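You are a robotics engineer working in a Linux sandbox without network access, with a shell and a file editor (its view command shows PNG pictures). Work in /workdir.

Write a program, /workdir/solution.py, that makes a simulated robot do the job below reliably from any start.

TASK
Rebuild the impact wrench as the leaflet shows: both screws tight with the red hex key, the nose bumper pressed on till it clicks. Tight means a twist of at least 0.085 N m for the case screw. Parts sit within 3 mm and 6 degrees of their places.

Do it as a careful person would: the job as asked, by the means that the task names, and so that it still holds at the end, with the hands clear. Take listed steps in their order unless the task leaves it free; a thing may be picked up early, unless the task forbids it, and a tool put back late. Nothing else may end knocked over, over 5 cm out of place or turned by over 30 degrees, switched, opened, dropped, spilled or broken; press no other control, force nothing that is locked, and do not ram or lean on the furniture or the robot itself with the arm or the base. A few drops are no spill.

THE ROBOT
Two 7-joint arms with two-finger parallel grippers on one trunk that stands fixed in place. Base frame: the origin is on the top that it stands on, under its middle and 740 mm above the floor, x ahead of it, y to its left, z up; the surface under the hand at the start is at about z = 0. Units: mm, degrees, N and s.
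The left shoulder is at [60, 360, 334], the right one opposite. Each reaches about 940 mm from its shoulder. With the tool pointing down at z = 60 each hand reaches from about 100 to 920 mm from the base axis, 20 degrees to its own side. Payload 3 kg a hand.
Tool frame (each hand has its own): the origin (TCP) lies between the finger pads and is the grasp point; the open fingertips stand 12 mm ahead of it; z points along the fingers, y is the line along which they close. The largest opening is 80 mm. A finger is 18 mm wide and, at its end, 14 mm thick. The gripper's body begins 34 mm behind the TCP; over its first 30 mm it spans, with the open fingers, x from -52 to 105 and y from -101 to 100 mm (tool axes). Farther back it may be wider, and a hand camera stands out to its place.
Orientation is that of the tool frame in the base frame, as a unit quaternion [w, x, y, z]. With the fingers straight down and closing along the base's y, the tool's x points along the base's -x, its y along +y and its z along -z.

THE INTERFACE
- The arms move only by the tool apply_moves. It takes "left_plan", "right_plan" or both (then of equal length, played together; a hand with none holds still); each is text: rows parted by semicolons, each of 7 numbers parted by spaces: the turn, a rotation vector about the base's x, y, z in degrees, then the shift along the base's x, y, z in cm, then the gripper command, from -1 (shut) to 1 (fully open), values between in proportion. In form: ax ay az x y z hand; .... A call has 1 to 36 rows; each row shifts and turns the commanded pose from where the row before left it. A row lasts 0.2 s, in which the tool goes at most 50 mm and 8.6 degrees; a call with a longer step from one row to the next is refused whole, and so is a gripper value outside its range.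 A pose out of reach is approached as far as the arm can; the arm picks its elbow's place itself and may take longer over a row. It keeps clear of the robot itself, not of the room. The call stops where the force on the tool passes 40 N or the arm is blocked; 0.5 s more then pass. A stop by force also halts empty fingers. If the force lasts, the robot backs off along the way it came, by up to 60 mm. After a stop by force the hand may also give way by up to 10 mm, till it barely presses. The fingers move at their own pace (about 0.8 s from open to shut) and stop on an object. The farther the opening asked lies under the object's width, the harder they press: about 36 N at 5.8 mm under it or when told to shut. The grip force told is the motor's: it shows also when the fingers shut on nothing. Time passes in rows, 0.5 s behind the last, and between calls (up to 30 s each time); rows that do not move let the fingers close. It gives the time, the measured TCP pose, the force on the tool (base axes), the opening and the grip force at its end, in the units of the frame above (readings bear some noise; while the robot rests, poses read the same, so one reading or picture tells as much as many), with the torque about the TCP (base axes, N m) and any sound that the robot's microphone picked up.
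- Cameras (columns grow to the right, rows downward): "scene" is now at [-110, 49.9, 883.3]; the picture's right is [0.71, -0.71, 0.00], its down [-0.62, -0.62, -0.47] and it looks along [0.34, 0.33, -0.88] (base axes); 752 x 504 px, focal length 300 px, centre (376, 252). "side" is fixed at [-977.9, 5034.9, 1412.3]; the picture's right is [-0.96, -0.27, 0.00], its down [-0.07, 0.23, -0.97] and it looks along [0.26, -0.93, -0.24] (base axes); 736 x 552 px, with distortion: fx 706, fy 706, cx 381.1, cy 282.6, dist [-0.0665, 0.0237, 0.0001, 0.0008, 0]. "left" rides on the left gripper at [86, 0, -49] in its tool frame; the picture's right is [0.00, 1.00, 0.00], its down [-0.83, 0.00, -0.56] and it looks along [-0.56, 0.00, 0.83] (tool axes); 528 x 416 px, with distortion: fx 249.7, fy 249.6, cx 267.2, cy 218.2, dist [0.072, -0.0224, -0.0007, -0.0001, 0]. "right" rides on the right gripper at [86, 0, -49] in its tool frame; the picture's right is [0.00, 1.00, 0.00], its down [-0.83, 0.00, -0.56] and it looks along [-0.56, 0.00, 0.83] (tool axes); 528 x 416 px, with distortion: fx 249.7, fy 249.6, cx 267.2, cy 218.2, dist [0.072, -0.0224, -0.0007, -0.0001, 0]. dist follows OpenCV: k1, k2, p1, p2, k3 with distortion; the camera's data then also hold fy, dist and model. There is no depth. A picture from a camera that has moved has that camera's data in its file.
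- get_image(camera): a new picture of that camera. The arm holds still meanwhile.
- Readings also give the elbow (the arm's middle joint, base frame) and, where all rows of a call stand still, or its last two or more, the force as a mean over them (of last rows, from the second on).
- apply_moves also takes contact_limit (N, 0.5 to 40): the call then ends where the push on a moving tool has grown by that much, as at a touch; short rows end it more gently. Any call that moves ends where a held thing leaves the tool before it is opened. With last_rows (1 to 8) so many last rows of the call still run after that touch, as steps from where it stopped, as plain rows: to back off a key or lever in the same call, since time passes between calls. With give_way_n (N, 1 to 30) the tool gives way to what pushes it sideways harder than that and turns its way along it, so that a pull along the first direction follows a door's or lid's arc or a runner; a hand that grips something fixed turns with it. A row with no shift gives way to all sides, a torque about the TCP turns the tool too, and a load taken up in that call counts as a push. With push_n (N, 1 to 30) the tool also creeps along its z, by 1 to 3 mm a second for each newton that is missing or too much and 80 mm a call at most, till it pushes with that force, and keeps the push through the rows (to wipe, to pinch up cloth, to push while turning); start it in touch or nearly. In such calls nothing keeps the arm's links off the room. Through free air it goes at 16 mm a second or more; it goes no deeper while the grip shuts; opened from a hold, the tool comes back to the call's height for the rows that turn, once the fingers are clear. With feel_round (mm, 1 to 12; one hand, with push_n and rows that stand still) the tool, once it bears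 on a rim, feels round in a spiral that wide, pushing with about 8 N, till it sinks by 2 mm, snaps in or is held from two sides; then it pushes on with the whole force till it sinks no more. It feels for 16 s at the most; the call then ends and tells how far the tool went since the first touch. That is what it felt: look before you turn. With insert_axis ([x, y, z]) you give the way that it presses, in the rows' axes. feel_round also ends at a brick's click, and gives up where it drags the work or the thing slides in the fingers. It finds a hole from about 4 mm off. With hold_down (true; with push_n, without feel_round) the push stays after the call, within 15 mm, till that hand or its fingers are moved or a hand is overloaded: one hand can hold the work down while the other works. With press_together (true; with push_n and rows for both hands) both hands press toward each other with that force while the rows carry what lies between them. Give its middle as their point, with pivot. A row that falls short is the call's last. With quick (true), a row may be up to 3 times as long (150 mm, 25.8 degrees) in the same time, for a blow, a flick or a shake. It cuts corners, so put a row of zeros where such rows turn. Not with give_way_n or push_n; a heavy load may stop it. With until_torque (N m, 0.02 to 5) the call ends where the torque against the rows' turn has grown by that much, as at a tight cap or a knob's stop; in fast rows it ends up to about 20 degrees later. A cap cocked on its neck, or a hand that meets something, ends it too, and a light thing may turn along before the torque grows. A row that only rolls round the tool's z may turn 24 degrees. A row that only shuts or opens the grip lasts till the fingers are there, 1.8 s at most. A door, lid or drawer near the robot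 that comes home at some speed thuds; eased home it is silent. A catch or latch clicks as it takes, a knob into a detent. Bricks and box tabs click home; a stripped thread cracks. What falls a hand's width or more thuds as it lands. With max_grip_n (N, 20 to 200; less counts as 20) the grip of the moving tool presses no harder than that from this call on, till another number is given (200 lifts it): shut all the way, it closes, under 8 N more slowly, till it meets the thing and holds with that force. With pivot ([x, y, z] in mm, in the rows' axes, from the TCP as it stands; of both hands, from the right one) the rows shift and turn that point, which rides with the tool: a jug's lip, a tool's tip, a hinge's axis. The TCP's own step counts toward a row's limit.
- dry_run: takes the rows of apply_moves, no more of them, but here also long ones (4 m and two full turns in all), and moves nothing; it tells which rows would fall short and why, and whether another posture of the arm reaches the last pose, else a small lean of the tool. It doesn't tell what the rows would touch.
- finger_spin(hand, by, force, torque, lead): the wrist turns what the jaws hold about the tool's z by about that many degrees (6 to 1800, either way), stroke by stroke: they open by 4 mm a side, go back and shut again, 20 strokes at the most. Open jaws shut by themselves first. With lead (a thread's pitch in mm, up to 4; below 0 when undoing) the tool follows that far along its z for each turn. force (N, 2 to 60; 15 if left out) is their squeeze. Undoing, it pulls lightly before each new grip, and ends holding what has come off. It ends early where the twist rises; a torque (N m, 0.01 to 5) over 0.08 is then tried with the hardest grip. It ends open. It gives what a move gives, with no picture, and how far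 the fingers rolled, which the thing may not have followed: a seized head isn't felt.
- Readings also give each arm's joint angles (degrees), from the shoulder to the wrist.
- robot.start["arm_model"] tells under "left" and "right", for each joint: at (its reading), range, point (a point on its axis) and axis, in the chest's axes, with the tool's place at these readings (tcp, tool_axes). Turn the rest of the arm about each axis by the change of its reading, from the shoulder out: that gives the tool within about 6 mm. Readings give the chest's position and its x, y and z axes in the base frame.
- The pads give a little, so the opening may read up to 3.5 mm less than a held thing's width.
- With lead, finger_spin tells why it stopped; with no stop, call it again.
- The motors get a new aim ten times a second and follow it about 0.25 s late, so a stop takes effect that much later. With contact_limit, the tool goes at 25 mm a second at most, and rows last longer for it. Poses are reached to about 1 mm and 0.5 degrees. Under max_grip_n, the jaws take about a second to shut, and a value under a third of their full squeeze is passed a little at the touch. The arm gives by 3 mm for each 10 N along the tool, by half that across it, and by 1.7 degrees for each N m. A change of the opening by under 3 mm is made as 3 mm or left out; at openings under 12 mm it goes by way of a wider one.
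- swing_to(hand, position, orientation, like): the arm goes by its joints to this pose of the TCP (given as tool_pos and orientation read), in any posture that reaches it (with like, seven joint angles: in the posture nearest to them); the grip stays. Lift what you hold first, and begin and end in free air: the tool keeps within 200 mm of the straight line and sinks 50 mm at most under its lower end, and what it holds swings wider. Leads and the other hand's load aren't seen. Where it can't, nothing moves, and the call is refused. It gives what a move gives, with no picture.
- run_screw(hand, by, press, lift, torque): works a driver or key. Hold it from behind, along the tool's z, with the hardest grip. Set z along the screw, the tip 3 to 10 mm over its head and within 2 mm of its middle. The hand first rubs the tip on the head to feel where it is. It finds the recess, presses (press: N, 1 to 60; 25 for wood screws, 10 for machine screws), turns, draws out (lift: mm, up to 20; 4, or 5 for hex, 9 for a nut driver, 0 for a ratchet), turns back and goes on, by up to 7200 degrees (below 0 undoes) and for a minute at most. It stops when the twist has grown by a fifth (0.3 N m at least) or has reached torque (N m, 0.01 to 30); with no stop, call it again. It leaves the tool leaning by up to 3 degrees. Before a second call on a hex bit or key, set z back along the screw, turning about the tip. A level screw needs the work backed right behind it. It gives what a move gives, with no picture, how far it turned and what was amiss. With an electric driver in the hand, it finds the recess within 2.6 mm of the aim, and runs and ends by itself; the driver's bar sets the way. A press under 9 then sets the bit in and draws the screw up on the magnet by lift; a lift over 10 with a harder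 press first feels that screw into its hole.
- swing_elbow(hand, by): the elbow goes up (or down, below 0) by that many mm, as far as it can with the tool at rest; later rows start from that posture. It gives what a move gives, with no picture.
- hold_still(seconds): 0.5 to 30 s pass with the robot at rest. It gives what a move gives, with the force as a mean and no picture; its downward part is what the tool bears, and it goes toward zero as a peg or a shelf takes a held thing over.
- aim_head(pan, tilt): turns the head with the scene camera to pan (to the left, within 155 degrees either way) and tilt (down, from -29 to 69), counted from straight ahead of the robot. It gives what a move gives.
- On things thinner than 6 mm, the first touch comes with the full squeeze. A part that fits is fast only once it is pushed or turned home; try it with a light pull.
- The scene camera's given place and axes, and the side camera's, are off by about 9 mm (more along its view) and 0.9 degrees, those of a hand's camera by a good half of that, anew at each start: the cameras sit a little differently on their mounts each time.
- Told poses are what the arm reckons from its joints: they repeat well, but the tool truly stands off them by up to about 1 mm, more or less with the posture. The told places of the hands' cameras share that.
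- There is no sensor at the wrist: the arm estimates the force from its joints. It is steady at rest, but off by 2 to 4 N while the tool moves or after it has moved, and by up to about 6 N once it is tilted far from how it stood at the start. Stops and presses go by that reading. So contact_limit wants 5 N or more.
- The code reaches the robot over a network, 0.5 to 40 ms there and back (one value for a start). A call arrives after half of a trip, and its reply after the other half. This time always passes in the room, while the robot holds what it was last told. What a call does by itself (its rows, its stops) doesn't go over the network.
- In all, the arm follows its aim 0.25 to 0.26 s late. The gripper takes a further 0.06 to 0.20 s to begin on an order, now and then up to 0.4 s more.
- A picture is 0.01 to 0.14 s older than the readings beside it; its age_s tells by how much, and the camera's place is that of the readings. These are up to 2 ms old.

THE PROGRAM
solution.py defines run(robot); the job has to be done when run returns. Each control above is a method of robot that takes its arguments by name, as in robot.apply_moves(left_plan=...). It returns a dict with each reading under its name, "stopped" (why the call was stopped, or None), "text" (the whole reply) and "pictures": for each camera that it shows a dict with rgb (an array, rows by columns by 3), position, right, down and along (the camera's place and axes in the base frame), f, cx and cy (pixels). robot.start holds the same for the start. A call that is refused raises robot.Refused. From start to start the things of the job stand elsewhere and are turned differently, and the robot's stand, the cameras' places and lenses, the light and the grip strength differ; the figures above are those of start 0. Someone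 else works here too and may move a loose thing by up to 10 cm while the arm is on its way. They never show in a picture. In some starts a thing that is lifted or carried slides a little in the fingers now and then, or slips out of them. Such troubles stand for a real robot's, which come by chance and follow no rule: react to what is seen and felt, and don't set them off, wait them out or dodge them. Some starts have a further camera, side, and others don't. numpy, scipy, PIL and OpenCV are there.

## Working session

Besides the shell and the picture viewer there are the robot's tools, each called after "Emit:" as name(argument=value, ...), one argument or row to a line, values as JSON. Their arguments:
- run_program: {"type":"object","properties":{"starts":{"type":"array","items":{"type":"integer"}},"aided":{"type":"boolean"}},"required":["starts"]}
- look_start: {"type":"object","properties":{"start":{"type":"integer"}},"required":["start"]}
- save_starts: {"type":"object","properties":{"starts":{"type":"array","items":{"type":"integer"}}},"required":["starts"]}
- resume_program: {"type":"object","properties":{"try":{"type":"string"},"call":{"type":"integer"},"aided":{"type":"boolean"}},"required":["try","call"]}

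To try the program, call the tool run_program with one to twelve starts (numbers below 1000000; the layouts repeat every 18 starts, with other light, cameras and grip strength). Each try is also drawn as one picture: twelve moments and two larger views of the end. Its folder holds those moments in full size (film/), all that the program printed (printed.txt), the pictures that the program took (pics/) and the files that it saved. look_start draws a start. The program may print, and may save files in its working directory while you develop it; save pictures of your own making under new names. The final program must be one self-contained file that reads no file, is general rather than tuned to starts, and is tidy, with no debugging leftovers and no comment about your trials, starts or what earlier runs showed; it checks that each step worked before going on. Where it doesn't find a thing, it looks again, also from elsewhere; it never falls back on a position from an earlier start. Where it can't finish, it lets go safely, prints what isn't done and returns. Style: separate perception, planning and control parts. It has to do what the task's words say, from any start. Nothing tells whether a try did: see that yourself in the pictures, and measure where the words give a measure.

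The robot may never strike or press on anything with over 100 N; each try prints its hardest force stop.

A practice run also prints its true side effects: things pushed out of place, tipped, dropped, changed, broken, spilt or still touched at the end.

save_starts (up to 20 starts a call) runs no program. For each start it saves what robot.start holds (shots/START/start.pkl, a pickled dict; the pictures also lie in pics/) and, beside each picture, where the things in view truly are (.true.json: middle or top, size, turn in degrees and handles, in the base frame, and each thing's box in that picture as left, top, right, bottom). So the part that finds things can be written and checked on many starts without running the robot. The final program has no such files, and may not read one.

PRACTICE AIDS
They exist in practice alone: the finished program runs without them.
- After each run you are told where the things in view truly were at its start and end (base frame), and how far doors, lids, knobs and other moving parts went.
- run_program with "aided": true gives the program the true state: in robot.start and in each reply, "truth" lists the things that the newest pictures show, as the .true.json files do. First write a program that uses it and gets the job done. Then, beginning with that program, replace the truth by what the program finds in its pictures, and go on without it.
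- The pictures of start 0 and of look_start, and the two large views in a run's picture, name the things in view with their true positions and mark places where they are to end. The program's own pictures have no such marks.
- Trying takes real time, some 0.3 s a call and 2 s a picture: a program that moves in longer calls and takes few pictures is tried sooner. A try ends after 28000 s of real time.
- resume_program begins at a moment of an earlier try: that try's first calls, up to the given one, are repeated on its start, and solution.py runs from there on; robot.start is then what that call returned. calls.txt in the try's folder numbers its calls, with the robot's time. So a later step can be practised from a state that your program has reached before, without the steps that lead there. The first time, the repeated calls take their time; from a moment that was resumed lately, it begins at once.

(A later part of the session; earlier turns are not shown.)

Emit:
run_program(
  starts=[164,165,166,167,168],
)

```text
start 164: the program ran to its end; ended at 1123 s after 670 calls; force stops 1, the hardest at 40 N; side effects: none; picture: runs/069_start164/film.png
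truly, at the start (base frame, mm): planet gear middle [488.0, 207.0, 5.0], turned 170.0 degrees; planet gear middle [204.0, -68.0, 5.0], turned -76.0 degrees; planet gear middle [524.0, 251.0, 5.0], turned -5.0 degrees; ring gear spindle middle [336.0, 144.0, 34.0], turned -145.0 degrees; spring seat middle [157.0, 127.0, 6.0], turned 157.0 degrees; hammer spring middle [102.0, 217.0, 11.0], turned -16.0 degrees; striking hammer middle [296.0, 279.0, 13.0], turned 177.0 degrees; square drive anvil middle [506.0, 84.0, 25.0], turned 147.0 degrees; thrust washer middle [290.0, -125.0, 14.0], turned -90.0 degrees; hammer case middle [379.0, -139.0, 46.0], turned -172.0 degrees; case screw middle [225.0, -185.0, 40.0], turned -90.0 degrees; case screw middle [225.0, -235.0, 40.0], turned -90.0 degrees; nose bumper middle [350.0, -283.0, 6.0], turned -13.0 degrees; leaflet middle [648.0, -86.0, 133.0], turned -91.0 degrees; red hex key middle [225.0, -310.0, 62.0], turned 0.0 degrees
truly, at the end (base frame, mm): planet gear middle [279.0, 12.0, 75.0], turned 158.0 degrees; planet gear middle [299.0, 0.0, 75.0], turned 96.0 degrees; planet gear middle [278.0, -11.0, 75.0], turned -109.0 degrees; ring gear spindle middle [285.0, 0.0, 104.0], turned 110.0 degrees; spring seat middle [285.0, 0.0, 92.0], turned 157.0 degrees; hammer spring middle [286.0, 0.0, 100.0], turned -96.0 degrees; striking hammer middle [285.0, 0.0, 125.0], turned 91.0 degrees; square drive anvil middle [285.0, 0.0, 155.0], turned -89.0 degrees; thrust washer middle [285.0, -1.0, 140.0], turned 151.0 degrees; hammer case middle [285.0, 0.0, 116.0], turned 90.0 degrees; case screw middle [285.0, -41.0, 100.0], turned 46.0 degrees; case screw middle [285.0, 41.0, 100.0], turned -104.0 degrees; nose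 bumper middle [285.0, 0.0, 154.0], turned 63.0 degrees; red hex key middle [224.0, -308.0, 62.0], turned 0.0 degrees; leaflet middle [648.0, -86.0, 133.0], turned -91.0 degrees

start 165: the program ran to its end; ended at 1033 s after 598 calls; force stops 0; side effects: none; picture: runs/069_start165/film.png
truly, at the start (base frame, mm): planet gear middle [438.0, 303.0, 5.0], turned 36.0 degrees; planet gear middle [178.0, -97.0, 5.0], turned 59.0 degrees; planet gear middle [249.0, 314.0, 5.0], turned -80.0 degrees; ring gear spindle middle [277.0, 156.0, 34.0], turned -15.0 degrees; spring seat middle [454.0, 249.0, 6.0], turned -81.0 degrees; hammer spring middle [357.0, 87.0, 11.0], turned -61.0 degrees; striking hammer middle [128.0, 69.0, 13.0], turned 69.0 degrees; square drive anvil middle [382.0, 146.0, 25.0], turned -81.0 degrees; thrust washer middle [290.0, -125.0, 14.0], turned -90.0 degrees; hammer case middle [428.0, -174.0, 46.0], turned 30.0 degrees; case screw middle [225.0, -185.0, 40.0], turned -90.0 degrees; case screw middle [225.0, -235.0, 40.0], turned -90.0 degrees; nose bumper middle [380.0, -303.0, 6.0], turned 151.0 degrees; leaflet middle [639.0, 85.0, 133.0], turned -92.0 degrees
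truly, at the end (base frame, mm): planet gear middle [279.0, -12.0, 75.0], turned -9.0 degrees; planet gear middle [299.0, 0.0, 75.0], turned 74.0 degrees; planet gear middle [278.0, 12.0, 75.0], turned -124.0 degrees; ring gear spindle middle [285.0, 0.0, 104.0], turned -74.0 degrees; spring seat middle [285.0, 0.0, 92.0], turned 39.0 degrees; hammer spring middle [285.0, 1.0, 100.0], turned 164.0 degrees; striking hammer middle [284.0, 0.0, 125.0], turned 90.0 degrees; square drive anvil middle [285.0, 1.0, 155.0], turned -90.0 degrees; thrust washer middle [285.0, 0.0, 140.0], turned 30.0 degrees; hammer case middle [285.0, 0.0, 116.0], turned 91.0 degrees; case screw middle [285.0, 41.0, 100.0], turned -150.0 degrees; case screw middle [285.0, -41.0, 100.0], turned 73.0 degrees; nose bumper middle [285.0, 0.0, 154.0], turned 63.0 degrees; red hex key middle [224.0, -311.0, 62.0], turned 0.0 degrees; leaflet middle [639.0, 85.0, 133.0], turned -92.0 degrees

start 166: the program ran to its end; ended at 1073 s after 638 calls; force stops 0; side effects: none; picture: runs/069_start166/film.png
truly, at the start (base frame, mm): planet gear middle [375.0, 253.0, 5.0], turned -38.0 degrees; ring gear spindle middle [180.0, 171.0, 34.0], turned 32.0 degrees; spring seat middle [395.0, 355.0, 6.0], turned 111.0 degrees; hammer spring middle [207.0, 336.0, 11.0], turned 138.0 degrees; striking hammer middle [295.0, 260.0, 13.0], turned -59.0 degrees; square drive anvil middle [457.0, 284.0, 25.0], turned 90.0 degrees; thrust washer middle [290.0, -25.0, 14.0], turned -90.0 degrees; hammer case middle [404.0, -173.0, 46.0], turned -146.0 degrees; nose bumper middle [416.0, -25.0, 6.0], turned -149.0 degrees; leaflet middle [609.0, 131.0, 133.0], turned -89.0 degrees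; red hex key middle [225.0, -210.0, 62.0], turned 0.0 degrees
truly, at the end (base frame, mm): ring gear spindle middle [284.0, 100.0, 104.0], turned -60.0 degrees; hammer spring middle [284.0, 101.0, 100.0], turned 38.0 degrees; striking hammer middle [284.0, 101.0, 125.0], turned -77.0 degrees; square drive anvil middle [284.0, 100.0, 155.0], turned 90.0 degrees; hammer case middle [285.0, 101.0, 116.0], turned -90.0 degrees; case screw middle [285.0, 141.0, 100.0], turned -55.0 degrees; case screw middle [285.0, 59.0, 100.0], turned -109.0 degrees; nose bumper middle [285.0, 101.0, 154.0], turned -165.0 degrees; red hex key middle [225.0, -210.0, 62.0], turned 0.0 degrees; leaflet middle [609.0, 131.0, 133.0], turned -89.0 degrees

start 167: the program ran to its end; ended at 1212 s after 702 calls; force stops 0; side effects: none; picture: runs/069_start167/film.png
truly, at the start (base frame, mm): planet gear middle [347.0, -264.0, 5.0], turned -118.0 degrees; planet gear middle [322.0, 64.0, 5.0], turned -132.0 degrees; ring gear spindle middle [387.0, 24.0, 34.0], turned 171.0 degrees; spring seat middle [164.0, -22.0, 6.0], turned -73.0 degrees; hammer spring middle [171.0, 251.0, 11.0], turned 80.0 degrees; striking hammer middle [179.0, 139.0, 13.0], turned -146.0 degrees; square drive anvil middle [411.0, 97.0, 25.0], turned 143.0 degrees; thrust washer middle [290.0, -225.0, 14.0], turned -90.0 degrees; hammer case middle [419.0, -265.0, 46.0], turned 82.0 degrees; nose bumper middle [100.0, -226.0, 6.0], turned 10.0 degrees; red hex key middle [225.0, -410.0, 62.0], turned 0.0 degrees; leaflet middle [657.0, -159.0, 133.0], turned -96.0 degrees
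truly, at the end (base frame, mm): ring gear spindle middle [284.0, -98.0, 104.0], turned 172.0 degrees; spring seat middle [284.0, -99.0, 92.0], turned 62.0 degrees; hammer spring middle [284.0, -98.0, 100.0], turned 129.0 degrees; striking hammer middle [284.0, -98.0, 125.0], turned 91.0 degrees; square drive anvil middle [285.0, -99.0, 155.0], turned 91.0 degrees; thrust washer middle [285.0, -99.0, 140.0], turned -164.0 degrees; hammer case middle [285.0, -99.0, 116.0], turned 90.0 degrees; case screw middle [285.0, -59.0, 100.0], turned -68.0 degrees; case screw middle [285.0, -141.0, 100.0], turned 139.0 degrees; nose bumper middle [285.0, -99.0, 154.0], turned 48.0 degrees; red hex key middle [225.0, -410.0, 62.0], turned 0.0 degrees

start 168: the program ran to its end; ended at 1238 s after 665 calls; force stops 0; side effects: none; picture: runs/069_start168/film.png
truly, at the start (base frame, mm): planet gear middle [169.0, -58.0, 5.0], turned -123.0 degrees; planet gear middle [261.0, 234.0, 5.0], turned -21.0 degrees; planet gear middle [367.0, -90.0, 5.0], turned -95.0 degrees; ring gear spindle middle [112.0, -11.0, 34.0], turned -176.0 degrees; spring seat middle [277.0, 176.0, 6.0], turned -145.0 degrees; hammer spring middle [137.0, 122.0, 11.0], turned -83.0 degrees; striking hammer middle [433.0, 150.0, 13.0], turned -147.0 degrees; square drive anvil middle [239.0, 376.0, 25.0], turned -111.0 degrees; thrust washer middle [290.0, -125.0, 14.0], turned -90.0 degrees; hammer case middle [79.0, -158.0, 46.0], turned -163.0 degrees; case screw middle [225.0, -185.0, 40.0], turned -90.0 degrees; case screw middle [225.0, -235.0, 40.0], turned -90.0 degrees; nose bumper middle [391.0, -225.0, 6.0], turned 94.0 degrees; leaflet middle [624.0, -55.0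, 133.0], turned -87.0 degrees; red hex key middle [225.0, -310.0, 62.0], turned 0.0 degrees
truly, at the end (base frame, mm): planet gear middle [299.0, 0.0, 75.0], turned -138.0 degrees; planet gear middle [278.0, -11.0, 75.0], turned -34.0 degrees; planet gear middle [278.0, 12.0, 75.0], turned -169.0 degrees; ring gear spindle middle [286.0, 1.0, 104.0], turned 165.0 degrees; spring seat middle [286.0, 1.0, 92.0], turned -160.0 degrees; hammer spring middle [287.0, 0.0, 100.0], turned -83.0 degrees; striking hammer middle [286.0, 1.0, 125.0], turned -90.0 degrees; square drive anvil middle [286.0, 1.0, 155.0], turned -90.0 degrees; thrust washer middle [286.0, 1.0, 140.0], turned 30.0 degrees; hammer case middle [285.0, 1.0, 116.0], turned -90.0 degrees; case screw middle [285.0, 41.0, 100.0], turned 19.0 degrees; case screw middle [285.0, -41.0, 100.0], turned 73.0 degrees; nose bumper middle [285.0, 1.0, 154.0], turned 19.0 degrees; red hex key middle [224.0, -311.0, 62.0], turned 1.0 degrees; leaflet middle [624.0, -55.0, 133.0], turned -87.0 degrees
```

```bash
cd /workdir; for s in 164 165 166 167 168; do echo "== $s screws: $(grep -c run_screw runs/069_start$s/calls.txt)"; cat runs/069_start$s/printed.txt; done; cmp solution.py runs/069_start166/solution.py && echo same; tail -45 runs/069_start166/calls.txt | tr '\n' ';'; grep -n "def hammer_shape" -A12 src/b_parts.py; grep -n "def anvil_shape" -A12 src/b_parts.py
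```

```text
== 164 screws: 9
== 165 screws: 8
== 166 screws: 8
== 167 screws: 10
== 168 screws: 10
same
592 1025.8 s apply_moves;593 1025.8 s get_image;594 1025.9 s dry_run;595 1028.2 s apply_moves;596 1028.9 s apply_moves;597 1030.8 s apply_moves;598 1031.5 s apply_moves;599 1031.5 s dry_run;600 1033.2 s apply_moves;601 1033.4 s dry_run;602 1036.2 s apply_moves;603 1036.9 s swing_to;604 1036.9 s dry_run;605 1036.9 s get_image;606 1038.4 s apply_moves;607 1038.4 s get_image;608 1039.3 s apply_moves;609 1042.6 s apply_moves;610 1043.7 s apply_moves;611 1044.7 s apply_moves;612 1044.7 s dry_run;613 1045.6 s apply_moves;614 1047.1 s swing_to;615 1048.2 s apply_moves;616 1048.2 s get_image;617 1052.5 s apply_moves;618 1054.6 s apply_moves;619 1056.7 s apply_moves;620 1058.9 s apply_moves;621 1060.2 s apply_moves;622 1060.2 s get_image;623 1061.0 s swing_to;624 1062.0 s apply_moves;625 1062.0 s get_image;626 1063.0 s apply_moves;627 1064.9 s apply_moves;628 1066.2 s apply_moves;629 1067.3 s apply_moves;630 1068.7 s apply_moves;631 1069.6 s apply_moves;632 1070.4 s swing_to;633 1071.3 s apply_moves;634 1071.3 s get_image;635 1071.4 s dry_run;636 1073.3 s apply_moves;32:def hammer_shape():
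33-    body = Tube(25.8, 0, 20, 7.4)
34-    solids, edges = [body], [circle(25.6, 19.6), circle(7.4, 19.4), circle(25.8, 0.3)]
35-    for side in (0, 180):
36-        lug = np.array([14 * heading(side - 23.5)] + [25.3 * heading(side + a) for a in np.linspace(-23.5, 23.5, 5)]
37-                       + [14 * heading(side + 23.5)])[:, :2]
38-        solids.append(Prism(lug, 20, 27))
39-        edges += border(lug, 26.9)
40-    return Shape(solids, edges, [body], [Patch(STEEL, rings((12, 20), (21, 20)), rings((35, 12)))],
41-                 turns=range(-90, 90, 10))
42-
43-
44-def anvil_shape():
44:def anvil_shape():
45-    wings, square = rectangle(5.5, 23.6), rectangle(DRIVE_WIDTH / 2, DRIVE_WIDTH / 2)
46-    collar, shaft = Tube(11, 0, 7.3), Tube(9.25, 7.3, 35.3)
47-    edges = border(wings, 7.3) + border(wings, 0.2) + border(square, 48.2) + uprights(square, 35.3, 48)
48-    edges += [circle(11, 0.2), circle(9.25, 35.3)]
49-    patch = Patch(BLACK, np.r_[lattice([0], [0], [5, 25, 42]), lattice([0], [-20, -13, 13, 20], [4])],
50-                  np.r_[lattice([-17, 17], [-17, 0, 17], [3]), lattice([0], [-31, 31], [3])])
51-    solids = [Prism(wings, 0, 7.3), Prism(square, 35.3, 49), collar, shaft]
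52-    return Shape(solids, edges, [shaft], [patch], range(0, 180, 12), (-10, -5, 0, 5, 10))
53-
54-
55-def drive_shape():
56-    """The end of the anvil that stands out of the case, in the anvil's frame."""
```

View /workdir/runs/069_start166/film.png

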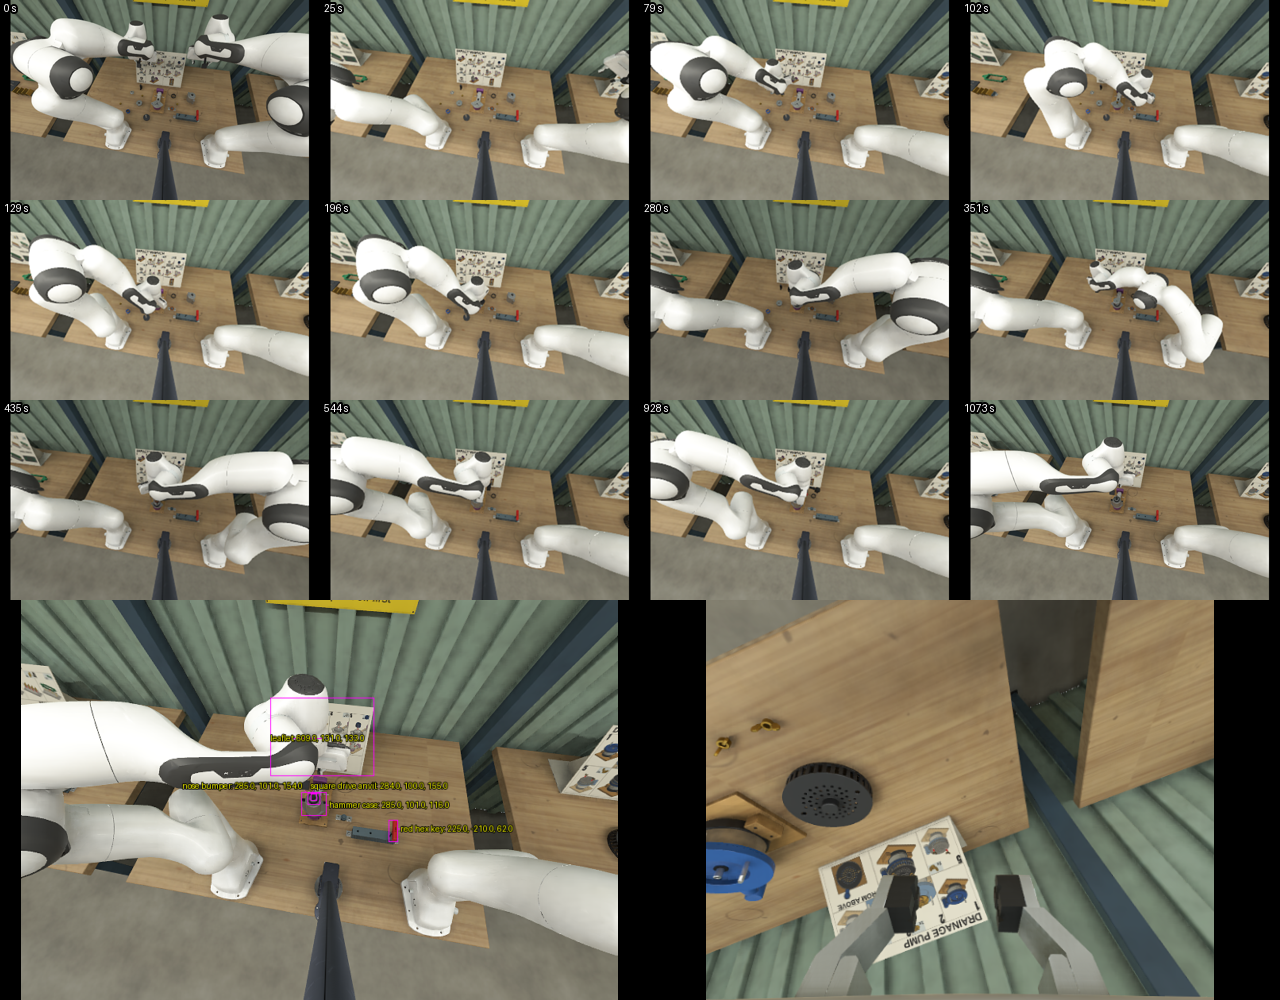

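```bash
cd /workdir; ls; wc -l solution.py; cmp <(cat solution.py) solution.py && md5sum solution.py; ls dev | head -80
```

```text
dev
m.png
m0.png
m1.png
m2.png
pics
runs
shots
solution.py
src
start0
2714 solution.py
e3833afd7da8faf04f29dd55f9244e0c  solution.py
ayaw.py
ayaw2.py
bundle.py
cal2.pkl
crop.py
d_plan_old.py
depth.py
det10.pkl
dims.py
e1.py
e10.py
e11.py
e12.py
e13.py
e14.py
e15.py
e16.py
e2.py
e3.py
e4.py
e5.py
e6.py
e7.py
e8.py
e9.py
ed.py
final.sh
ins.py
ins2.py
k1.py
k10.py
k11.py
k12.py
k13.py
k14.py
k15.py
k16.py
k2.pkl
k2.py
k3.py
k4.py
k5.pkl
k5.py
k6.py
k7.py
k8.py
k9.py
kin0.py
kl.sh
kl2.sh
lg.sh
lib0.py
mk.sh
mont.py
mounts.pkl
off.py
padcal.pkl
pre.py
res.py
rs.py
rs2.pkl
rs2.py
rs3.py
rs4.py
rs5.py
rs6.pkl
rs6.py
rs7.py
sh1.py
show.py
side.py
side2.py
side3.py
side4.py
side5.py
slides.py
slips.py
src_v1
src_v10
src_v11
```

```bash
cd /workdir; ls runs | tail -8; ls runs/069* | head -30; cat dev/k13.py; grep -n "def " src/f_work.py | head -100
```

```text
068_start161
068_start162
068_start163
069_start164
069_start165
069_start166
069_start167
069_start168
runs/069_start164:
calls.txt
film
film.png
pics
printed.txt
solution.py

runs/069_start165:
calls.txt
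film
film.png
pics
printed.txt
solution.py

runs/069_start166:
calls.txt
film
film.png
pics
printed.txt
solution.py

runs/069_start167:
calls.txt
film
film.png
pics
printed.txt
import sys,glob,json,cv2,numpy as np
run=sys.argv[1]; calls=[int(l.split()[0]) for l in open(run+'/calls.txt') if 'run_screw' in l]
T={int(l.split()[0]):float(l.split()[1]) for l in open(run+'/calls.txt')}
P={int(f.split('/')[-1].split('_')[0]):f for f in glob.glob(run+'/pics/*_[lr]*.png')}
G=[int(l.split()[0]) for l in open(run+'/calls.txt') if 'get_image' in l]; F=[P[k] for k in sorted(P) if k>0]; print(len(G),len(F)); P=dict(zip(G,F)); ks=sorted(P); cells=[]
for n in calls:
    a=max(k for k in ks if k<n); b=min(k for k in ks if k>n); pair=[]
    for k in (a,b):
        im=cv2.imread(P[k])[::-1,::-1]; im=(255*(im/255)**0.7).astype(np.uint8)
        cr=cv2.resize(im[175:275,228:292],None,fx=1.9,fy=1.9,interpolation=cv2.INTER_CUBIC); pair.append(cr)
    c=np.hstack(pair+[np.zeros((pair[0].shape[0],6,3),np.uint8)]); cv2.putText(c,'%d %.0fs'%(n,T[n]-T[n-1]),(3,14),0,.5,(0,255,255)); cells.append(c)
    d=json.load(open(P[a][:-3]+'json')); al=np.array(d['along']); pos=np.array(d['position'])
    x=-np.cross(al,d['right']); 
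    R=np.array([d['right'],d['down'],d['along']]).T; z=R@np.array([0,-0.5625,0.8268]); xx=R@np.array([0,-0.8268,-0.5625]); tcp=pos-86*xx+49.3*z
    print(n,'%.0fs'%(T[n]-T[n-1]),P[a].split('_')[-1],'tip110',(tcp+110*z).round(1),'tilt %.1f'%np.degrees(np.arccos(min(1,-z[2]))),'yaw %.0f'%np.degrees(np.arctan2(-xx[1],-xx[0])))
while len(cells)%6: cells.append(np.zeros_like(cells[0]))
cv2.imwrite('/workdir/m.png',np.vstack([np.hstack(cells[i:i+6]) for i in range(0,len(cells),6)]))
6:    def __init__(self, robot):
13:    def travel(self, hand, joints, tool=None):
25:    def park(self, hand, joints=ArmPlanner.PARKS[0]):
29:    def go(self, reach):
33:    def rise(self, hand, height):
42:    def inspect(self, hand, thing):
51:    def grasp(self, thing, reach):
84:    def take(self, thing, seat=None):
102:    def make_room(self, thing, seat, failed):
111:    def shove(self, thing):
130:    def rake(self, thing):
148:    def bring(self, hand, seat):
164:    def line_up(self, hand, seat):
183:    def draw_out(self, hand, seat):
196:    def is_home(self, hand, depth):
202:    def insert(self, hand, seat):
222:    def let_go(self, hand, where):
231:    def put(self, hand, seat):
238:    def spare_seat(self, hand, then=None):
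244:    def set_down(self, hand, then):
247:    def lay_down(self, hand):
258:    def pass_over(self, giver):
278:    def stand_up(self, hand):
288:    def take_upright(self, thing, seat):
302:    def put_back(self):
323:    def __init__(self, robot):
327:    def views_of(self, spots, slant=0):
339:    def calibrate(self, hand):
353:    def survey(self):
372:    def look_round(self, place, slant=0):
381:    def look_over(self, spots, slant):
390:    def search(self, place=None):
402:    def fetch(self, kind, seat):
415:    def confirm(self, hand, kind, where):
429:    def leave_seated(self, hand, seat, where):
437:    def fit(self, kind, seat):
450:    def hover_over(self, where):
460:    def jog(hand, grip, goal, width):
469:    def true_case(self):
483:    def fit_screw(self, seat):
493:    def tighten(self, seat):
516:    def return_key(self):
521:    def press_bumper(self):
541:    def true_anvil(self):
556:    def persist(self, step):
574:    def withdraw(self):
582:    def steps(self):
593:def run(robot):
```

```bash
cd /workdir; sed -n 315,610p src/f_work.py; sed -n 140,236p src/f_work.py
```

```text
class Worker(Mover):
    """Does the steps of the job."""

    SPOTS = [("left", 400, 400), ("left", 390, 100), ("left", 190, -60), ("left", 270, -330),
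             ("right", 400, -280), ("right", 380, -20), ("right", 180, 150), ("right", 280, 400)]
    OUTSKIRTS = [("left", 300, 620), ("left", 600, 480), ("left", 100, 100), ("right", 600, -450), ("right", 330, -560)]
    TWIST = 0.15

    def __init__(self, robot):
        super().__init__(robot)
        self.key_home = KEY_HOME

    def views_of(self, spots, slant=0):
        """Pictures of places on the bench, from high above."""
        views = []
        for side, x, y in spots:
            hand, reach = self.hands[side], self.planner.looking(side, (x, y, 0), 340, slant)
            if reach:
                self.go(reach)
                if hand.gap < 70:
                    hand.set_fingers(80)
                views.append(self.eyes.look(hand))
        return views

    def calibrate(self, hand):
        """Picture the plate from three sides, turning only the last joint, to true the hand's camera."""
        for height in (110, 135):
            reach = self.planner.hovering([hand.side], raised(self.bench.plate, height))
            if reach:
                self.park(self.hands[OTHER[hand.side]], reach.park)
                views = []
                for roll in sorted((-160, -45, 75), reverse=hand.joints[6] > -45):
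                    self.travel(hand, np.r_[reach.joints[:6], roll])
                    views.append(self.eyes.look(hand))
                if self.eyes.true_camera(views):
                    return
        raise Trouble(f"the {hand.side} camera does not show the motor's plate well")

    def survey(self):
        """Learn how the cameras sit and where all things are."""
        views = self.views_of(self.SPOTS)
        for camera in self.eyes.cameras.values():
            self.eyes.place_camera([view for view in views if view.source is camera])
        if not self.eyes.find_fixtures(views):
            views += self.views_of(self.SPOTS, slant=20)
            if not self.eyes.find_fixtures(views):
                raise Trouble("the jig, the rack or the leaflet is not to be seen")
        for side in ("right", "left"):
            self.calibrate(self.hands[side])
        self.eyes.take_stock(views)
        self.search()
        rack_yaw = yaw_of(self.bench.fixtures[RACK])
        for washer in self.bench.loose(WASHER):
            self.bench.fixtures[STAND] = standing((*washer.pose[:2, 3], 0), rack_yaw)
        for key in self.bench.loose(KEY):
            self.key_home = replace(KEY_HOME, pose=standing(KEY_HOLE, yaw_of(key.pose) - rack_yaw))

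    def look_round(self, place, slant=0):
        """Take stock of the bench round a place."""
        sides = sorted(self.hands, key=lambda side: self.planner.bias(side, place))
        for slant, side in product((slant, 25, 40), sides):
            views = self.views_of([(side, *place[:2, 3])], slant)
            if views:
                return self.eyes.take_stock(views)
        return []

    def look_over(self, spots, slant):
        """Take stock from pictures of many places: together, then one by one, as some may not show what others do."""
        views = self.views_of(spots, slant)
        leads = self.eyes.take_stock(views)
        for view in views:
            if self.bench.missing():
                leads += self.eyes.take_stock([view])
        return leads

    def search(self, place=None):
        """Look for the parts that are missing: round the place where one was last, then all over the bench."""
        rounds = [partial(self.look_round, place)] if place is not None else []
        rounds += [partial(self.look_over, spots, slant)
                   for spots, slant in ((self.SPOTS, 0), (self.OUTSKIRTS, 10), (self.SPOTS, 20))]
        for look in rounds:
            for lead in look()[:2] if self.bench.missing() else []:
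                if self.bench.missing():
                    self.look_round(lead, 10)
        if self.bench.missing():
            self.bench.doubted.clear()

    def fetch(self, kind, seat):
        """Have a part of a kind in a grip that suits a seat. Gives the hand."""
        for hand in self.hands.values():
            if hand.load and hand.load.kind is kind and self.planner.can_place(hand, seat):
                return hand
        self.put_back()
        if not self.bench.loose(kind):
            self.search()
        thing = min(self.bench.loose(kind), key=lambda thing: apart(thing.pose, seat.pose), default=None)
        if thing is None:
            raise Trouble(f"the {kind.name} is not to be seen")
        return self.take_upright(thing, seat)

    def confirm(self, hand, kind, where):
        """Look, from several sides if need be, whether a part sits at a pose. If so, gives it as a fitted thing."""
        seen = self.eyes.seated(hand, kind, where)
        for bearing in (90, 210):
            reach = seen is None and self.planner.looking(hand.side, where[:3, 3], kind.height + 190, 30,
                                                          yaw_of(hand.pose) + bearing + np.array([0, -30, 30]))
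            if reach:
                self.go(reach)
                seen = self.eyes.seated(hand, kind, where)
        if seen is None:
            return None
        self.bench.things.append(Thing(kind, seen, fitted=True))
        return self.bench.things[-1]

    def leave_seated(self, hand, seat, where):
        """Let go of a part in its seat, and make sure that it sits there. Gives the part."""
        kind = self.let_go(hand, where).kind
        thing = self.confirm(hand, kind, raised(where, -seat.drop))
        if thing is None:
            raise Gone(kind, where)
        return thing

    def fit(self, kind, seat):
        """Put a part in its seat, unless it has got there by itself. If it sits askew, put it in once more."""
        seat = self.bench.resolve(seat)
        hand = self.hands["left" if seat.pose[1, 3] > 0 else "right"]
        thing = kind in self.bench.missing() and self.confirm(hand, kind, raised(seat.pose, -seat.drop))
        for _ in range(2):
            if thing and seat.admits(thing.pose):
                return
            if thing:
                thing.fitted = False
            hand = self.fetch(kind, seat)
            thing = self.leave_seated(hand, seat, self.insert(hand, seat))

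    def hover_over(self, where):
        """Hold a hand over the nose, its fingers as far apart as the bumper's rim. Gives the hand and its pose."""
        reach = self.planner.hovering(list(OTHER), where, 45)
        if reach is None:
            raise Trouble("the nose is out of reach")
        self.go(reach)
        self.hands[reach.side].set_fingers(BUMPER.width - 8)
        return self.hands[reach.side], reach.tool

    @staticmethod
    def jog(hand, grip, goal, width):
        """Lower the fingers round a part that stands on the motor, and slide or turn it a little."""
        hand.set_fingers(width + 20)
        if not hand.glide(raised(grip, 15), grip, step=4, contact_limit=8)["stopped"]:
            hand.set_fingers(width - 3.6)
            hand.glide(goal, step=2)
            hand.set_fingers(width + 20)
        hand.glide(raised(hand.pose, 20))

    def true_case(self):
        """Look at the loose case from above, and move it back if its ears are off the holes. Gives the hand."""
        case, place = next(thing for thing in self.bench.fitted() if thing.kind is CASE), self.bench.plate @ CASE_PLACE
        for height in (135, 140, 130, 150):
            hand, above = self.hover_over(raised(place, height))
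            if not self.eyes.follow(hand, case):
                continue
            goal = standing(place[:3, 3], yaw_of(case.pose) - wrapped(yaw_of(case.pose) - yaw_of(place), 180))
            if max(apart(case.pose @ ear.pose, goal @ ear.pose) for ear in SCREW_SEATS) < 2.5:
                return hand
            grip = pointing_down(moved(case.pose, (0, 0, CASE.floor + FINGERTIP)), yaw_of(above))
            self.jog(hand, grip, goal @ inverse(case.pose) @ grip, CASE.width)
        raise Trouble("the case is not seen to stand over its holes")

    def fit_screw(self, seat):
        """Have a screw in an ear of the case. It is in its hole only if the case still stands true."""
        for _ in range(3):
            hand, ear = self.true_case(), self.bench.resolve(seat)
            if SCREW in self.bench.missing() and self.confirm(hand, SCREW, raised(ear.pose, -ear.drop)):
                return
            hand = self.fetch(SCREW, ear)
            self.let_go(hand, self.insert(hand, ear))
        raise Trouble("a screw does not stay in its hole")

    def tighten(self, seat):
        """Turn a screw in with the key till the twist has risen twice in a row: a jam can feel like a tight screw."""
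        seat, stops, idle = self.bench.resolve(seat), 0, 0
        seat = replace(seat, landmark=(SCREW.shape, raised(seat.pose, -5 - SCREW.height)))
        for _ in range(30):
            hand = self.fetch(KEY, seat)
            self.line_up(hand, seat)
            reply = hand.call("run_screw", hand=hand.side, by=4000, press=10, lift=5, torque=self.TWIST)
            end = hand.pose
            hand.glide(backed_off(end, 10), step=4)
            self.draw_out(hand, seat)
            tip, why = end @ inverse(hand.load.grip), reply["stopped"] or ""
            if "no room" in why:
                seat = replace(seat, cramped=hand.side)
            stops, idle = (0, 0) if reply.get("turned", 0) > 100 else (stops, idle + 1)
            if "twist" in why and 6 < seat.pose[2, 3] - tip[2, 3] < 17 and apart(tip, seat.pose) < 8:
                stops += 1
            if stops == 2:
                return
            if idle == 7:
                break
        raise Trouble("a screw does not come tight")

    def return_key(self):
        seat = self.bench.resolve(self.key_home)
        if not any(key.kind is KEY and apart(key.pose, seat.pose) < 10 for key in self.bench.loose()):
            self.put(self.fetch(KEY, seat), seat)

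    def press_bumper(self):
        """Put the bumper over the nose, and press on its rim with the fingertips, harder each time, till it clicks."""
        seat = self.bench.resolve(NOSE)
        if BUMPER not in self.bench.missing():
            hand = self.fetch(BUMPER, seat)
            self.link.sounds.clear()
            self.let_go(hand, self.insert(hand, seat))
        hand, tool = self.hover_over(raised(seat.pose, 60))
        above = self.eyes.drift(self.eyes.look(hand), seat.landmark, [(BUMPER.shape, seat.pose)]) @ tool
        rim = raised(above, BUMPER.height + FINGERTIP - 60)
        hand.glide(raised(rim, 14), raised(rim, -3), step=(10, 1.2), contact_limit=6)
        for force in (16, 22, 29):
            if not self.link.clicked:
                hand.play(np.zeros((8, 6)), push_n=force)
        if not self.link.clicked:
            hand.glide(raised(rim, -14), step=0.5, contact_limit=36)
        hand.glide(above, step=10)
        if not (self.link.clicked and self.confirm(hand, BUMPER, seat.pose)):
            raise Trouble("the nose bumper does not click on")

    def true_anvil(self):
        """The anvil spins freely in the case. If the work has jogged it round, turn it back by its square drive."""
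        place = self.bench.plate @ ANVIL_PLACE
        for height in (70, 75, 65, 85):
            hand, above = self.hover_over(raised(place, height))
            seen = self.eyes.drive(hand, place)
            if seen is None:
                continue
            turn = wrapped(yaw_of(seen) - yaw_of(place), 90)
            if abs(turn) < 4:
                return
            grip = pointing_down((*seen[:2, 3], place[2, 3] + ANVIL.height + 1), yaw_of(above) + turn)
            self.jog(hand, grip, pointing_down(grip[:3, 3], yaw_of(above)), DRIVE_WIDTH)
        raise Trouble("the anvil is not seen to be turned as the leaflet shows")

    def persist(self, step):
        """Do a step. After a mishap, put things in order and do it again, for an hour at most."""
        mishap, deadline = None, self.link.readings["time"] + 3600
        for _ in range(16):
            if self.link.readings["time"] > deadline:
                break
            try:
                if isinstance(mishap, Gone):
                    for hand in self.hands.values():
                        self.rise(hand, 130)
                    self.search(mishap.place)
                elif mishap:
                    self.put_back()
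                return step()
            except (Gone, Trouble) as error:
                mishap = error
        raise Trouble(str(mishap))

    def withdraw(self):
        """Let go of what is still held, and lift the hands clear."""
        for move in (self.put_back, *(partial(self.rise, hand, 330) for hand in self.hands.values())):
            try:
                move()
            except (Gone, Trouble) as error:
                print(f"While leaving: {error}")

    def steps(self):
        """The job, as words and what does them."""
        return [("find the parts", self.survey),
                *((f"fit a {kind.name}", partial(self.fit, kind, seat)) for kind, seat in ASSEMBLY),
                *(("fit a case screw", partial(self.fit_screw, seat)) for seat in SCREW_SEATS),
                *(("tighten a case screw", partial(self.tighten, seat)) for seat in SCREW_HEADS),
                ("put the key back", self.return_key),
                ("press the nose bumper on", self.press_bumper),
                ("check the anvil", self.true_anvil)]


def run(robot):
    worker = Worker(robot)
    steps = worker.steps()
    try:
        while steps:
            worker.persist(steps[0][1])
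            steps.pop(0)
    except Trouble as trouble:
        print(f"Stopped because {trouble}. Not done: {'; '.join(words for words, _ in steps)}.")
    worker.withdraw()
                hand.glide(tool, step=2.5, contact_limit=12)
                hand.glide(shifted(hand.pose, shift), step=4, contact_limit=15)
                self.rise(hand, 120)
                self.put_back()
                raise Gone(thing.kind, shifted(thing.pose, shift / 2))
        self.bench.doubt(thing)
        raise Trouble(f"there is no room for the hand round the {thing.kind.name}")

    def bring(self, hand, seat):
        """Carry the held thing to above its seat. Gives the pose that it is to have there."""
        failed = []
        for _ in range(5):
            placing = partial(self.planner.placing, hand.side, hand.load.thing, hand.load.grip, seat)
            reach = placing(failed) or failed and placing()
            if not reach:
                break
            with suppress(Trouble):
                self.go(reach)
                if hand.can_glide(reach.tool):
                    return reach.tool @ inverse(hand.load.grip)
                hand.planner.barred.append(reach.joints)
            failed.append(reach)
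        raise Trouble(f"could not bring the {hand.load.kind.name} to its place")

    def line_up(self, hand, seat):
        """Hold the thing just over its seat, going by what the camera sees. Gives the tool's pose at the seat.

        It looks a second time from close by, but not with the key, whose tip would then hide its seat.
        """
        for _ in range(3):
            goal, grip = self.bring(hand, seat), hand.load.grip
            target = self.eyes.aim(hand, goal, seat.landmark)
            if length(turn_between(grip, hand.load.grip)) < 5:
                hand.glide(raised(target, seat.entry + 5), step=10)
                if hand.load.kind is not KEY:
                    target = self.eyes.aim(hand, goal, seat.landmark)
            if length(turn_between(grip, hand.load.grip)) < 5:
                hand.glide(raised(target, seat.entry + 3))
                hand.settle(raised(target, seat.entry + 3))
                return target
            self.rise(hand, seat.pose[2, 3] + seat.top + 20)
        raise Trouble(f"the {hand.load.kind.name} keeps turning in the fingers")

    def draw_out(self, hand, seat):
        """Lift the held thing clear of its seat, unless it sticks. Look whether a long one has been levered round."""
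        lift = max(0, seat.pose[2, 3] + seat.entry + 6 - hand.held_pose[2, 3])
        if hand.glide(raised(hand.pose, lift), step=6)["stopped"]:
            raise Gone(self.let_go(hand, hand.held_pose).kind, seat.pose)
        views = []
        for _ in range(3 if hand.load.kind in (SCREW, KEY) else 0):
            self.rise(hand, hand.held_pose[2, 3] + 25)
            views.append(self.eyes.look(hand))
        if views:
            self.eyes.check_grip(views, hand)
        self.rise(hand, seat.pose[2, 3] + seat.top + 10)

    def is_home(self, hand, depth):
        """Whether the held thing has gone down to a depth. It may have slid in the fingers on the way."""
        if hand.held_pose[2, 3] - depth > 3.5:
            self.eyes.correct_grip(self.eyes.look(hand), hand)
        return -5 < hand.held_pose[2, 3] - depth < 3.5

    def insert(self, hand, seat):
        """Lower the held thing into its seat, slowly where it may touch. Gives its pose there."""
        depth = seat.pose[2, 3]
        for _ in range(3):
            mouth = target = self.line_up(hand, seat)
            if seat.ends:
                foot = (mouth @ inverse(hand.load.grip))[:3, 3]
                miss = min(moved(self.bench.plate, seat.ends) - foot, key=length) * (1, 1, 0)
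                target = shifted(mouth, miss * min(1, 4 / length(miss)))
            hand.glide(raised(mouth, max(seat.entry - 4, 4)), raised(target, 4), raised(target, -3),
                       step=(1.3, 2.5, 1.0), contact_limit=6)
            if hand.held_pose[2, 3] - depth > 2:
                hand.play(np.zeros((5, 6)), push_n=7, insert_axis=[0, 0, -1])
            if not self.is_home(hand, depth):
                hand.play(np.zeros((3, 6)), push_n=10, feel_round=3, insert_axis=[0, 0, -1])
            if self.is_home(hand, depth):
                return standing((*hand.held_pose[:2, 3], depth), yaw_of(hand.held_pose))
            self.draw_out(hand, seat)
        raise Trouble(f"the {hand.load.kind.name} does not go in")

    def let_go(self, hand, where):
        """Open the fingers and lift them clear. Gives the thing that they held."""
        thing, hand.load = hand.load.thing, None
        thing.pose = where
        hand.set_fingers(thing.kind.release)
        hand.glide(raised(hand.pose, 15), step=8)
        self.rise(hand, max(125, self.bench.height_at(where) + 25, where[2, 3] + thing.kind.height + 25))
        return thing

    def put(self, hand, seat):
        """Leave the held thing loose at a place on the bench or in its holder."""
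        thing = self.let_go(hand, self.insert(hand, seat))
        self.bench.things.append(thing)
        if not self.eyes.find(hand, thing):
            raise Gone(thing.kind, thing.pose)
```

```bash
cd /workdir; cut -c1-150 runs/069_start166/calls.txt | awk '{print}' | sed -n 1,330p | cut -c1-110 | head -330
```

```text
1 3.0 s swing_to
2 5.0 s swing_to
3 6.5 s swing_to
4 6.6 s get_image
5 8.5 s swing_to
6 8.5 s get_image
7 10.9 s swing_to
8 10.9 s get_image
9 13.8 s swing_to
10 13.8 s get_image
11 15.1 s swing_to
12 17.6 s swing_to
13 19.2 s swing_to
14 20.7 s swing_to
15 21.8 s swing_to
16 24.6 s swing_to
17 26.6 s swing_to
18 26.6 s get_image
19 28.4 s swing_to
20 28.4 s get_image
21 30.8 s swing_to
22 30.9 s get_image
23 33.3 s swing_to
24 33.3 s get_image
25 47.0 s swing_to
26 47.0 s get_image
27 50.6 s swing_to
28 50.6 s get_image
29 54.1 s swing_to
30 54.1 s get_image
31 57.0 s swing_to
32 59.0 s swing_to
33 61.5 s swing_to
34 63.8 s swing_to
35 63.8 s get_image
36 67.3 s swing_to
37 67.3 s get_image
38 70.9 s swing_to
39 70.9 s get_image
40 78.7 s swing_to
41 80.2 s apply_moves
42 80.2 s get_image
43 82.7 s apply_moves
44 82.7 s get_image
45 82.8 s dry_run
46 85.1 s apply_moves
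47 86.4 s apply_moves
48 87.2 s apply_moves
49 87.2 s dry_run
50 88.9 s apply_moves
51 89.0 s dry_run
52 90.7 s apply_moves
53 91.5 s swing_to
54 91.5 s dry_run
55 91.5 s get_image
56 92.5 s apply_moves
57 92.6 s get_image
58 93.3 s apply_moves
59 96.9 s apply_moves
60 98.1 s apply_moves
61 99.0 s apply_moves
62 99.0 s dry_run
63 99.9 s apply_moves
64 100.0 s get_image
65 102.2 s swing_to
66 103.3 s apply_moves
67 103.3 s get_image
68 106.8 s apply_moves
69 106.8 s get_image
70 107.0 s dry_run
71 109.3 s apply_moves
72 110.6 s apply_moves
73 111.3 s apply_moves
74 111.4 s dry_run
75 113.1 s apply_moves
76 113.2 s dry_run
77 115.5 s apply_moves
78 116.4 s swing_to
79 116.4 s dry_run
80 116.5 s get_image
81 117.4 s apply_moves
82 117.5 s get_image
83 118.2 s apply_moves
84 120.3 s apply_moves
85 121.8 s apply_moves
86 121.8 s get_image
87 126.8 s apply_moves
88 126.8 s get_image
89 127.7 s apply_moves
90 127.8 s dry_run
91 128.6 s apply_moves
92 129.3 s swing_to
93 129.3 s dry_run
94 129.4 s get_image
95 130.3 s apply_moves
96 130.4 s get_image
97 131.2 s apply_moves
98 133.4 s apply_moves
99 134.9 s apply_moves
100 134.9 s get_image
101 140.6 s apply_moves
102 141.7 s apply_moves
103 142.7 s apply_moves
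104 142.7 s dry_run
105 143.6 s apply_moves
106 143.6 s get_image
107 175.3 s swing_to
108 177.4 s swing_to
109 178.6 s apply_moves
110 178.6 s get_image
111 180.7 s apply_moves
112 180.8 s get_image
113 180.8 s dry_run
114 182.9 s apply_moves
115 184.1 s apply_moves
116 184.8 s apply_moves
117 184.8 s dry_run
118 187.1 s apply_moves
119 190.2 s swing_to
120 191.6 s swing_to
121 193.1 s swing_to
122 195.7 s swing_to
123 195.7 s dry_run
124 195.7 s get_image
125 196.7 s apply_moves
126 196.8 s get_image
127 197.5 s apply_moves
128 201.3 s apply_moves
129 202.4 s apply_moves
130 203.3 s apply_moves
131 203.3 s dry_run
132 204.4 s apply_moves
133 204.4 s get_image
134 208.4 s swing_to
135 211.2 s swing_to
136 212.5 s swing_to
137 214.1 s swing_to
138 216.3 s swing_to
139 218.4 s swing_to
140 220.4 s apply_moves
141 220.5 s get_image
142 223.4 s apply_moves
143 223.5 s get_image
144 223.5 s dry_run
145 225.9 s apply_moves
146 227.0 s apply_moves
147 227.7 s apply_moves
148 227.7 s dry_run
149 229.4 s apply_moves
150 229.6 s dry_run
151 233.3 s apply_moves
152 234.2 s swing_to
153 235.5 s swing_to
154 235.6 s dry_run
155 235.6 s get_image
156 236.7 s apply_moves
157 236.7 s get_image
158 237.5 s apply_moves
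159 241.1 s apply_moves
160 242.3 s apply_moves
161 243.2 s apply_moves
162 243.2 s dry_run
163 244.3 s apply_moves
164 244.3 s get_image
165 250.4 s swing_to
166 251.5 s apply_moves
167 251.5 s get_image
168 254.1 s apply_moves
169 254.2 s get_image
170 254.2 s dry_run
171 256.6 s apply_moves
172 257.7 s apply_moves
173 258.4 s apply_moves
174 258.4 s dry_run
175 260.1 s apply_moves
176 260.3 s dry_run
177 264.1 s apply_moves
178 265.1 s swing_to
179 265.1 s dry_run
180 265.1 s get_image
181 266.1 s apply_moves
182 266.1 s get_image
183 266.9 s apply_moves
184 273.4 s apply_moves
185 274.5 s apply_moves
186 275.4 s apply_moves
187 275.4 s dry_run
188 276.5 s apply_moves
189 276.6 s get_image
190 279.9 s swing_to
191 282.1 s swing_to
192 282.9 s swing_to
193 284.3 s apply_moves
194 284.3 s get_image
195 286.2 s apply_moves
196 286.3 s get_image
197 286.3 s dry_run
198 288.5 s apply_moves
199 290.1 s apply_moves
200 290.8 s apply_moves
201 290.8 s dry_run
202 292.6 s apply_moves
203 292.7 s dry_run
204 299.1 s apply_moves
205 300.8 s swing_to
206 304.0 s swing_to
207 304.0 s dry_run
208 304.0 s get_image
209 304.8 s apply_moves
210 304.8 s get_image
211 305.6 s apply_moves
212 312.2 s apply_moves
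213 313.3 s apply_moves
214 314.2 s apply_moves
215 314.2 s dry_run
216 315.2 s apply_moves
217 315.2 s get_image
218 318.0 s swing_to
219 319.1 s apply_moves
220 319.1 s get_image
221 321.7 s apply_moves
222 321.7 s get_image
223 321.8 s dry_run
224 324.1 s apply_moves
225 325.4 s apply_moves
226 326.1 s apply_moves
227 326.2 s dry_run
228 327.9 s apply_moves
229 328.0 s dry_run
230 330.7 s apply_moves
231 331.9 s swing_to
232 331.9 s dry_run
233 331.9 s get_image
234 332.9 s apply_moves
235 332.9 s get_image
236 333.8 s apply_moves
237 338.4 s apply_moves
238 339.6 s apply_moves
239 340.5 s apply_moves
240 340.5 s dry_run
241 341.4 s apply_moves
242 341.4 s get_image
243 344.6 s swing_to
244 346.0 s apply_moves
245 346.0 s get_image
246 347.9 s apply_moves
247 347.9 s get_image
248 348.0 s dry_run
249 350.6 s apply_moves
250 351.7 s apply_moves
251 352.6 s apply_moves
252 352.6 s dry_run
253 354.3 s apply_moves
254 354.4 s dry_run
255 357.1 s apply_moves
256 358.0 s swing_to
257 358.0 s dry_run
258 358.0 s get_image
259 359.1 s apply_moves
260 359.1 s get_image
261 360.0 s apply_moves
262 363.4 s apply_moves
263 364.5 s apply_moves
264 365.4 s apply_moves
265 365.4 s dry_run
266 366.6 s apply_moves
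267 366.6 s get_image
268 368.4 s swing_to
269 371.4 s swing_to
270 372.3 s swing_to
271 373.7 s apply_moves
272 373.7 s get_image
273 376.2 s apply_moves
274 376.2 s get_image
275 376.3 s dry_run
276 378.6 s apply_moves
277 380.0 s apply_moves
278 380.7 s apply_moves
279 380.7 s dry_run
280 382.2 s apply_moves
281 382.3 s dry_run
282 385.9 s apply_moves
283 386.6 s swing_to
284 386.6 s dry_run
285 386.6 s get_image
286 388.0 s apply_moves
287 388.0 s get_image
288 389.2 s apply_moves
289 391.4 s apply_moves
290 393.0 s apply_moves
291 393.0 s get_image
292 412.1 s apply_moves
293 413.6 s apply_moves
294 414.6 s apply_moves
295 414.6 s dry_run
296 415.7 s apply_moves
297 415.7 s get_image
298 418.3 s swing_to
299 419.8 s swing_to
300 421.0 s apply_moves
301 421.0 s get_image
302 422.9 s apply_moves
303 422.9 s get_image
304 423.0 s dry_run
305 425.1 s apply_moves
306 426.4 s apply_moves
307 427.2 s apply_moves
308 427.2 s dry_run
309 428.9 s apply_moves
310 429.0 s dry_run
311 432.4 s apply_moves
312 433.7 s swing_to
313 433.8 s dry_run
314 433.8 s get_image
315 435.0 s apply_moves
316 435.0 s get_image
317 436.1 s apply_moves
318 443.8 s apply_moves
319 447.8 s apply_moves
320 448.9 s apply_moves
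321 449.8 s apply_moves
322 449.8 s dry_run
323 450.7 s apply_moves
324 450.8 s get_image
325 451.9 s swing_to
326 454.0 s swing_to
327 455.1 s apply_moves
328 455.1 s get_image
329 460.8 s swing_to
330 462.6 s swing_to
```

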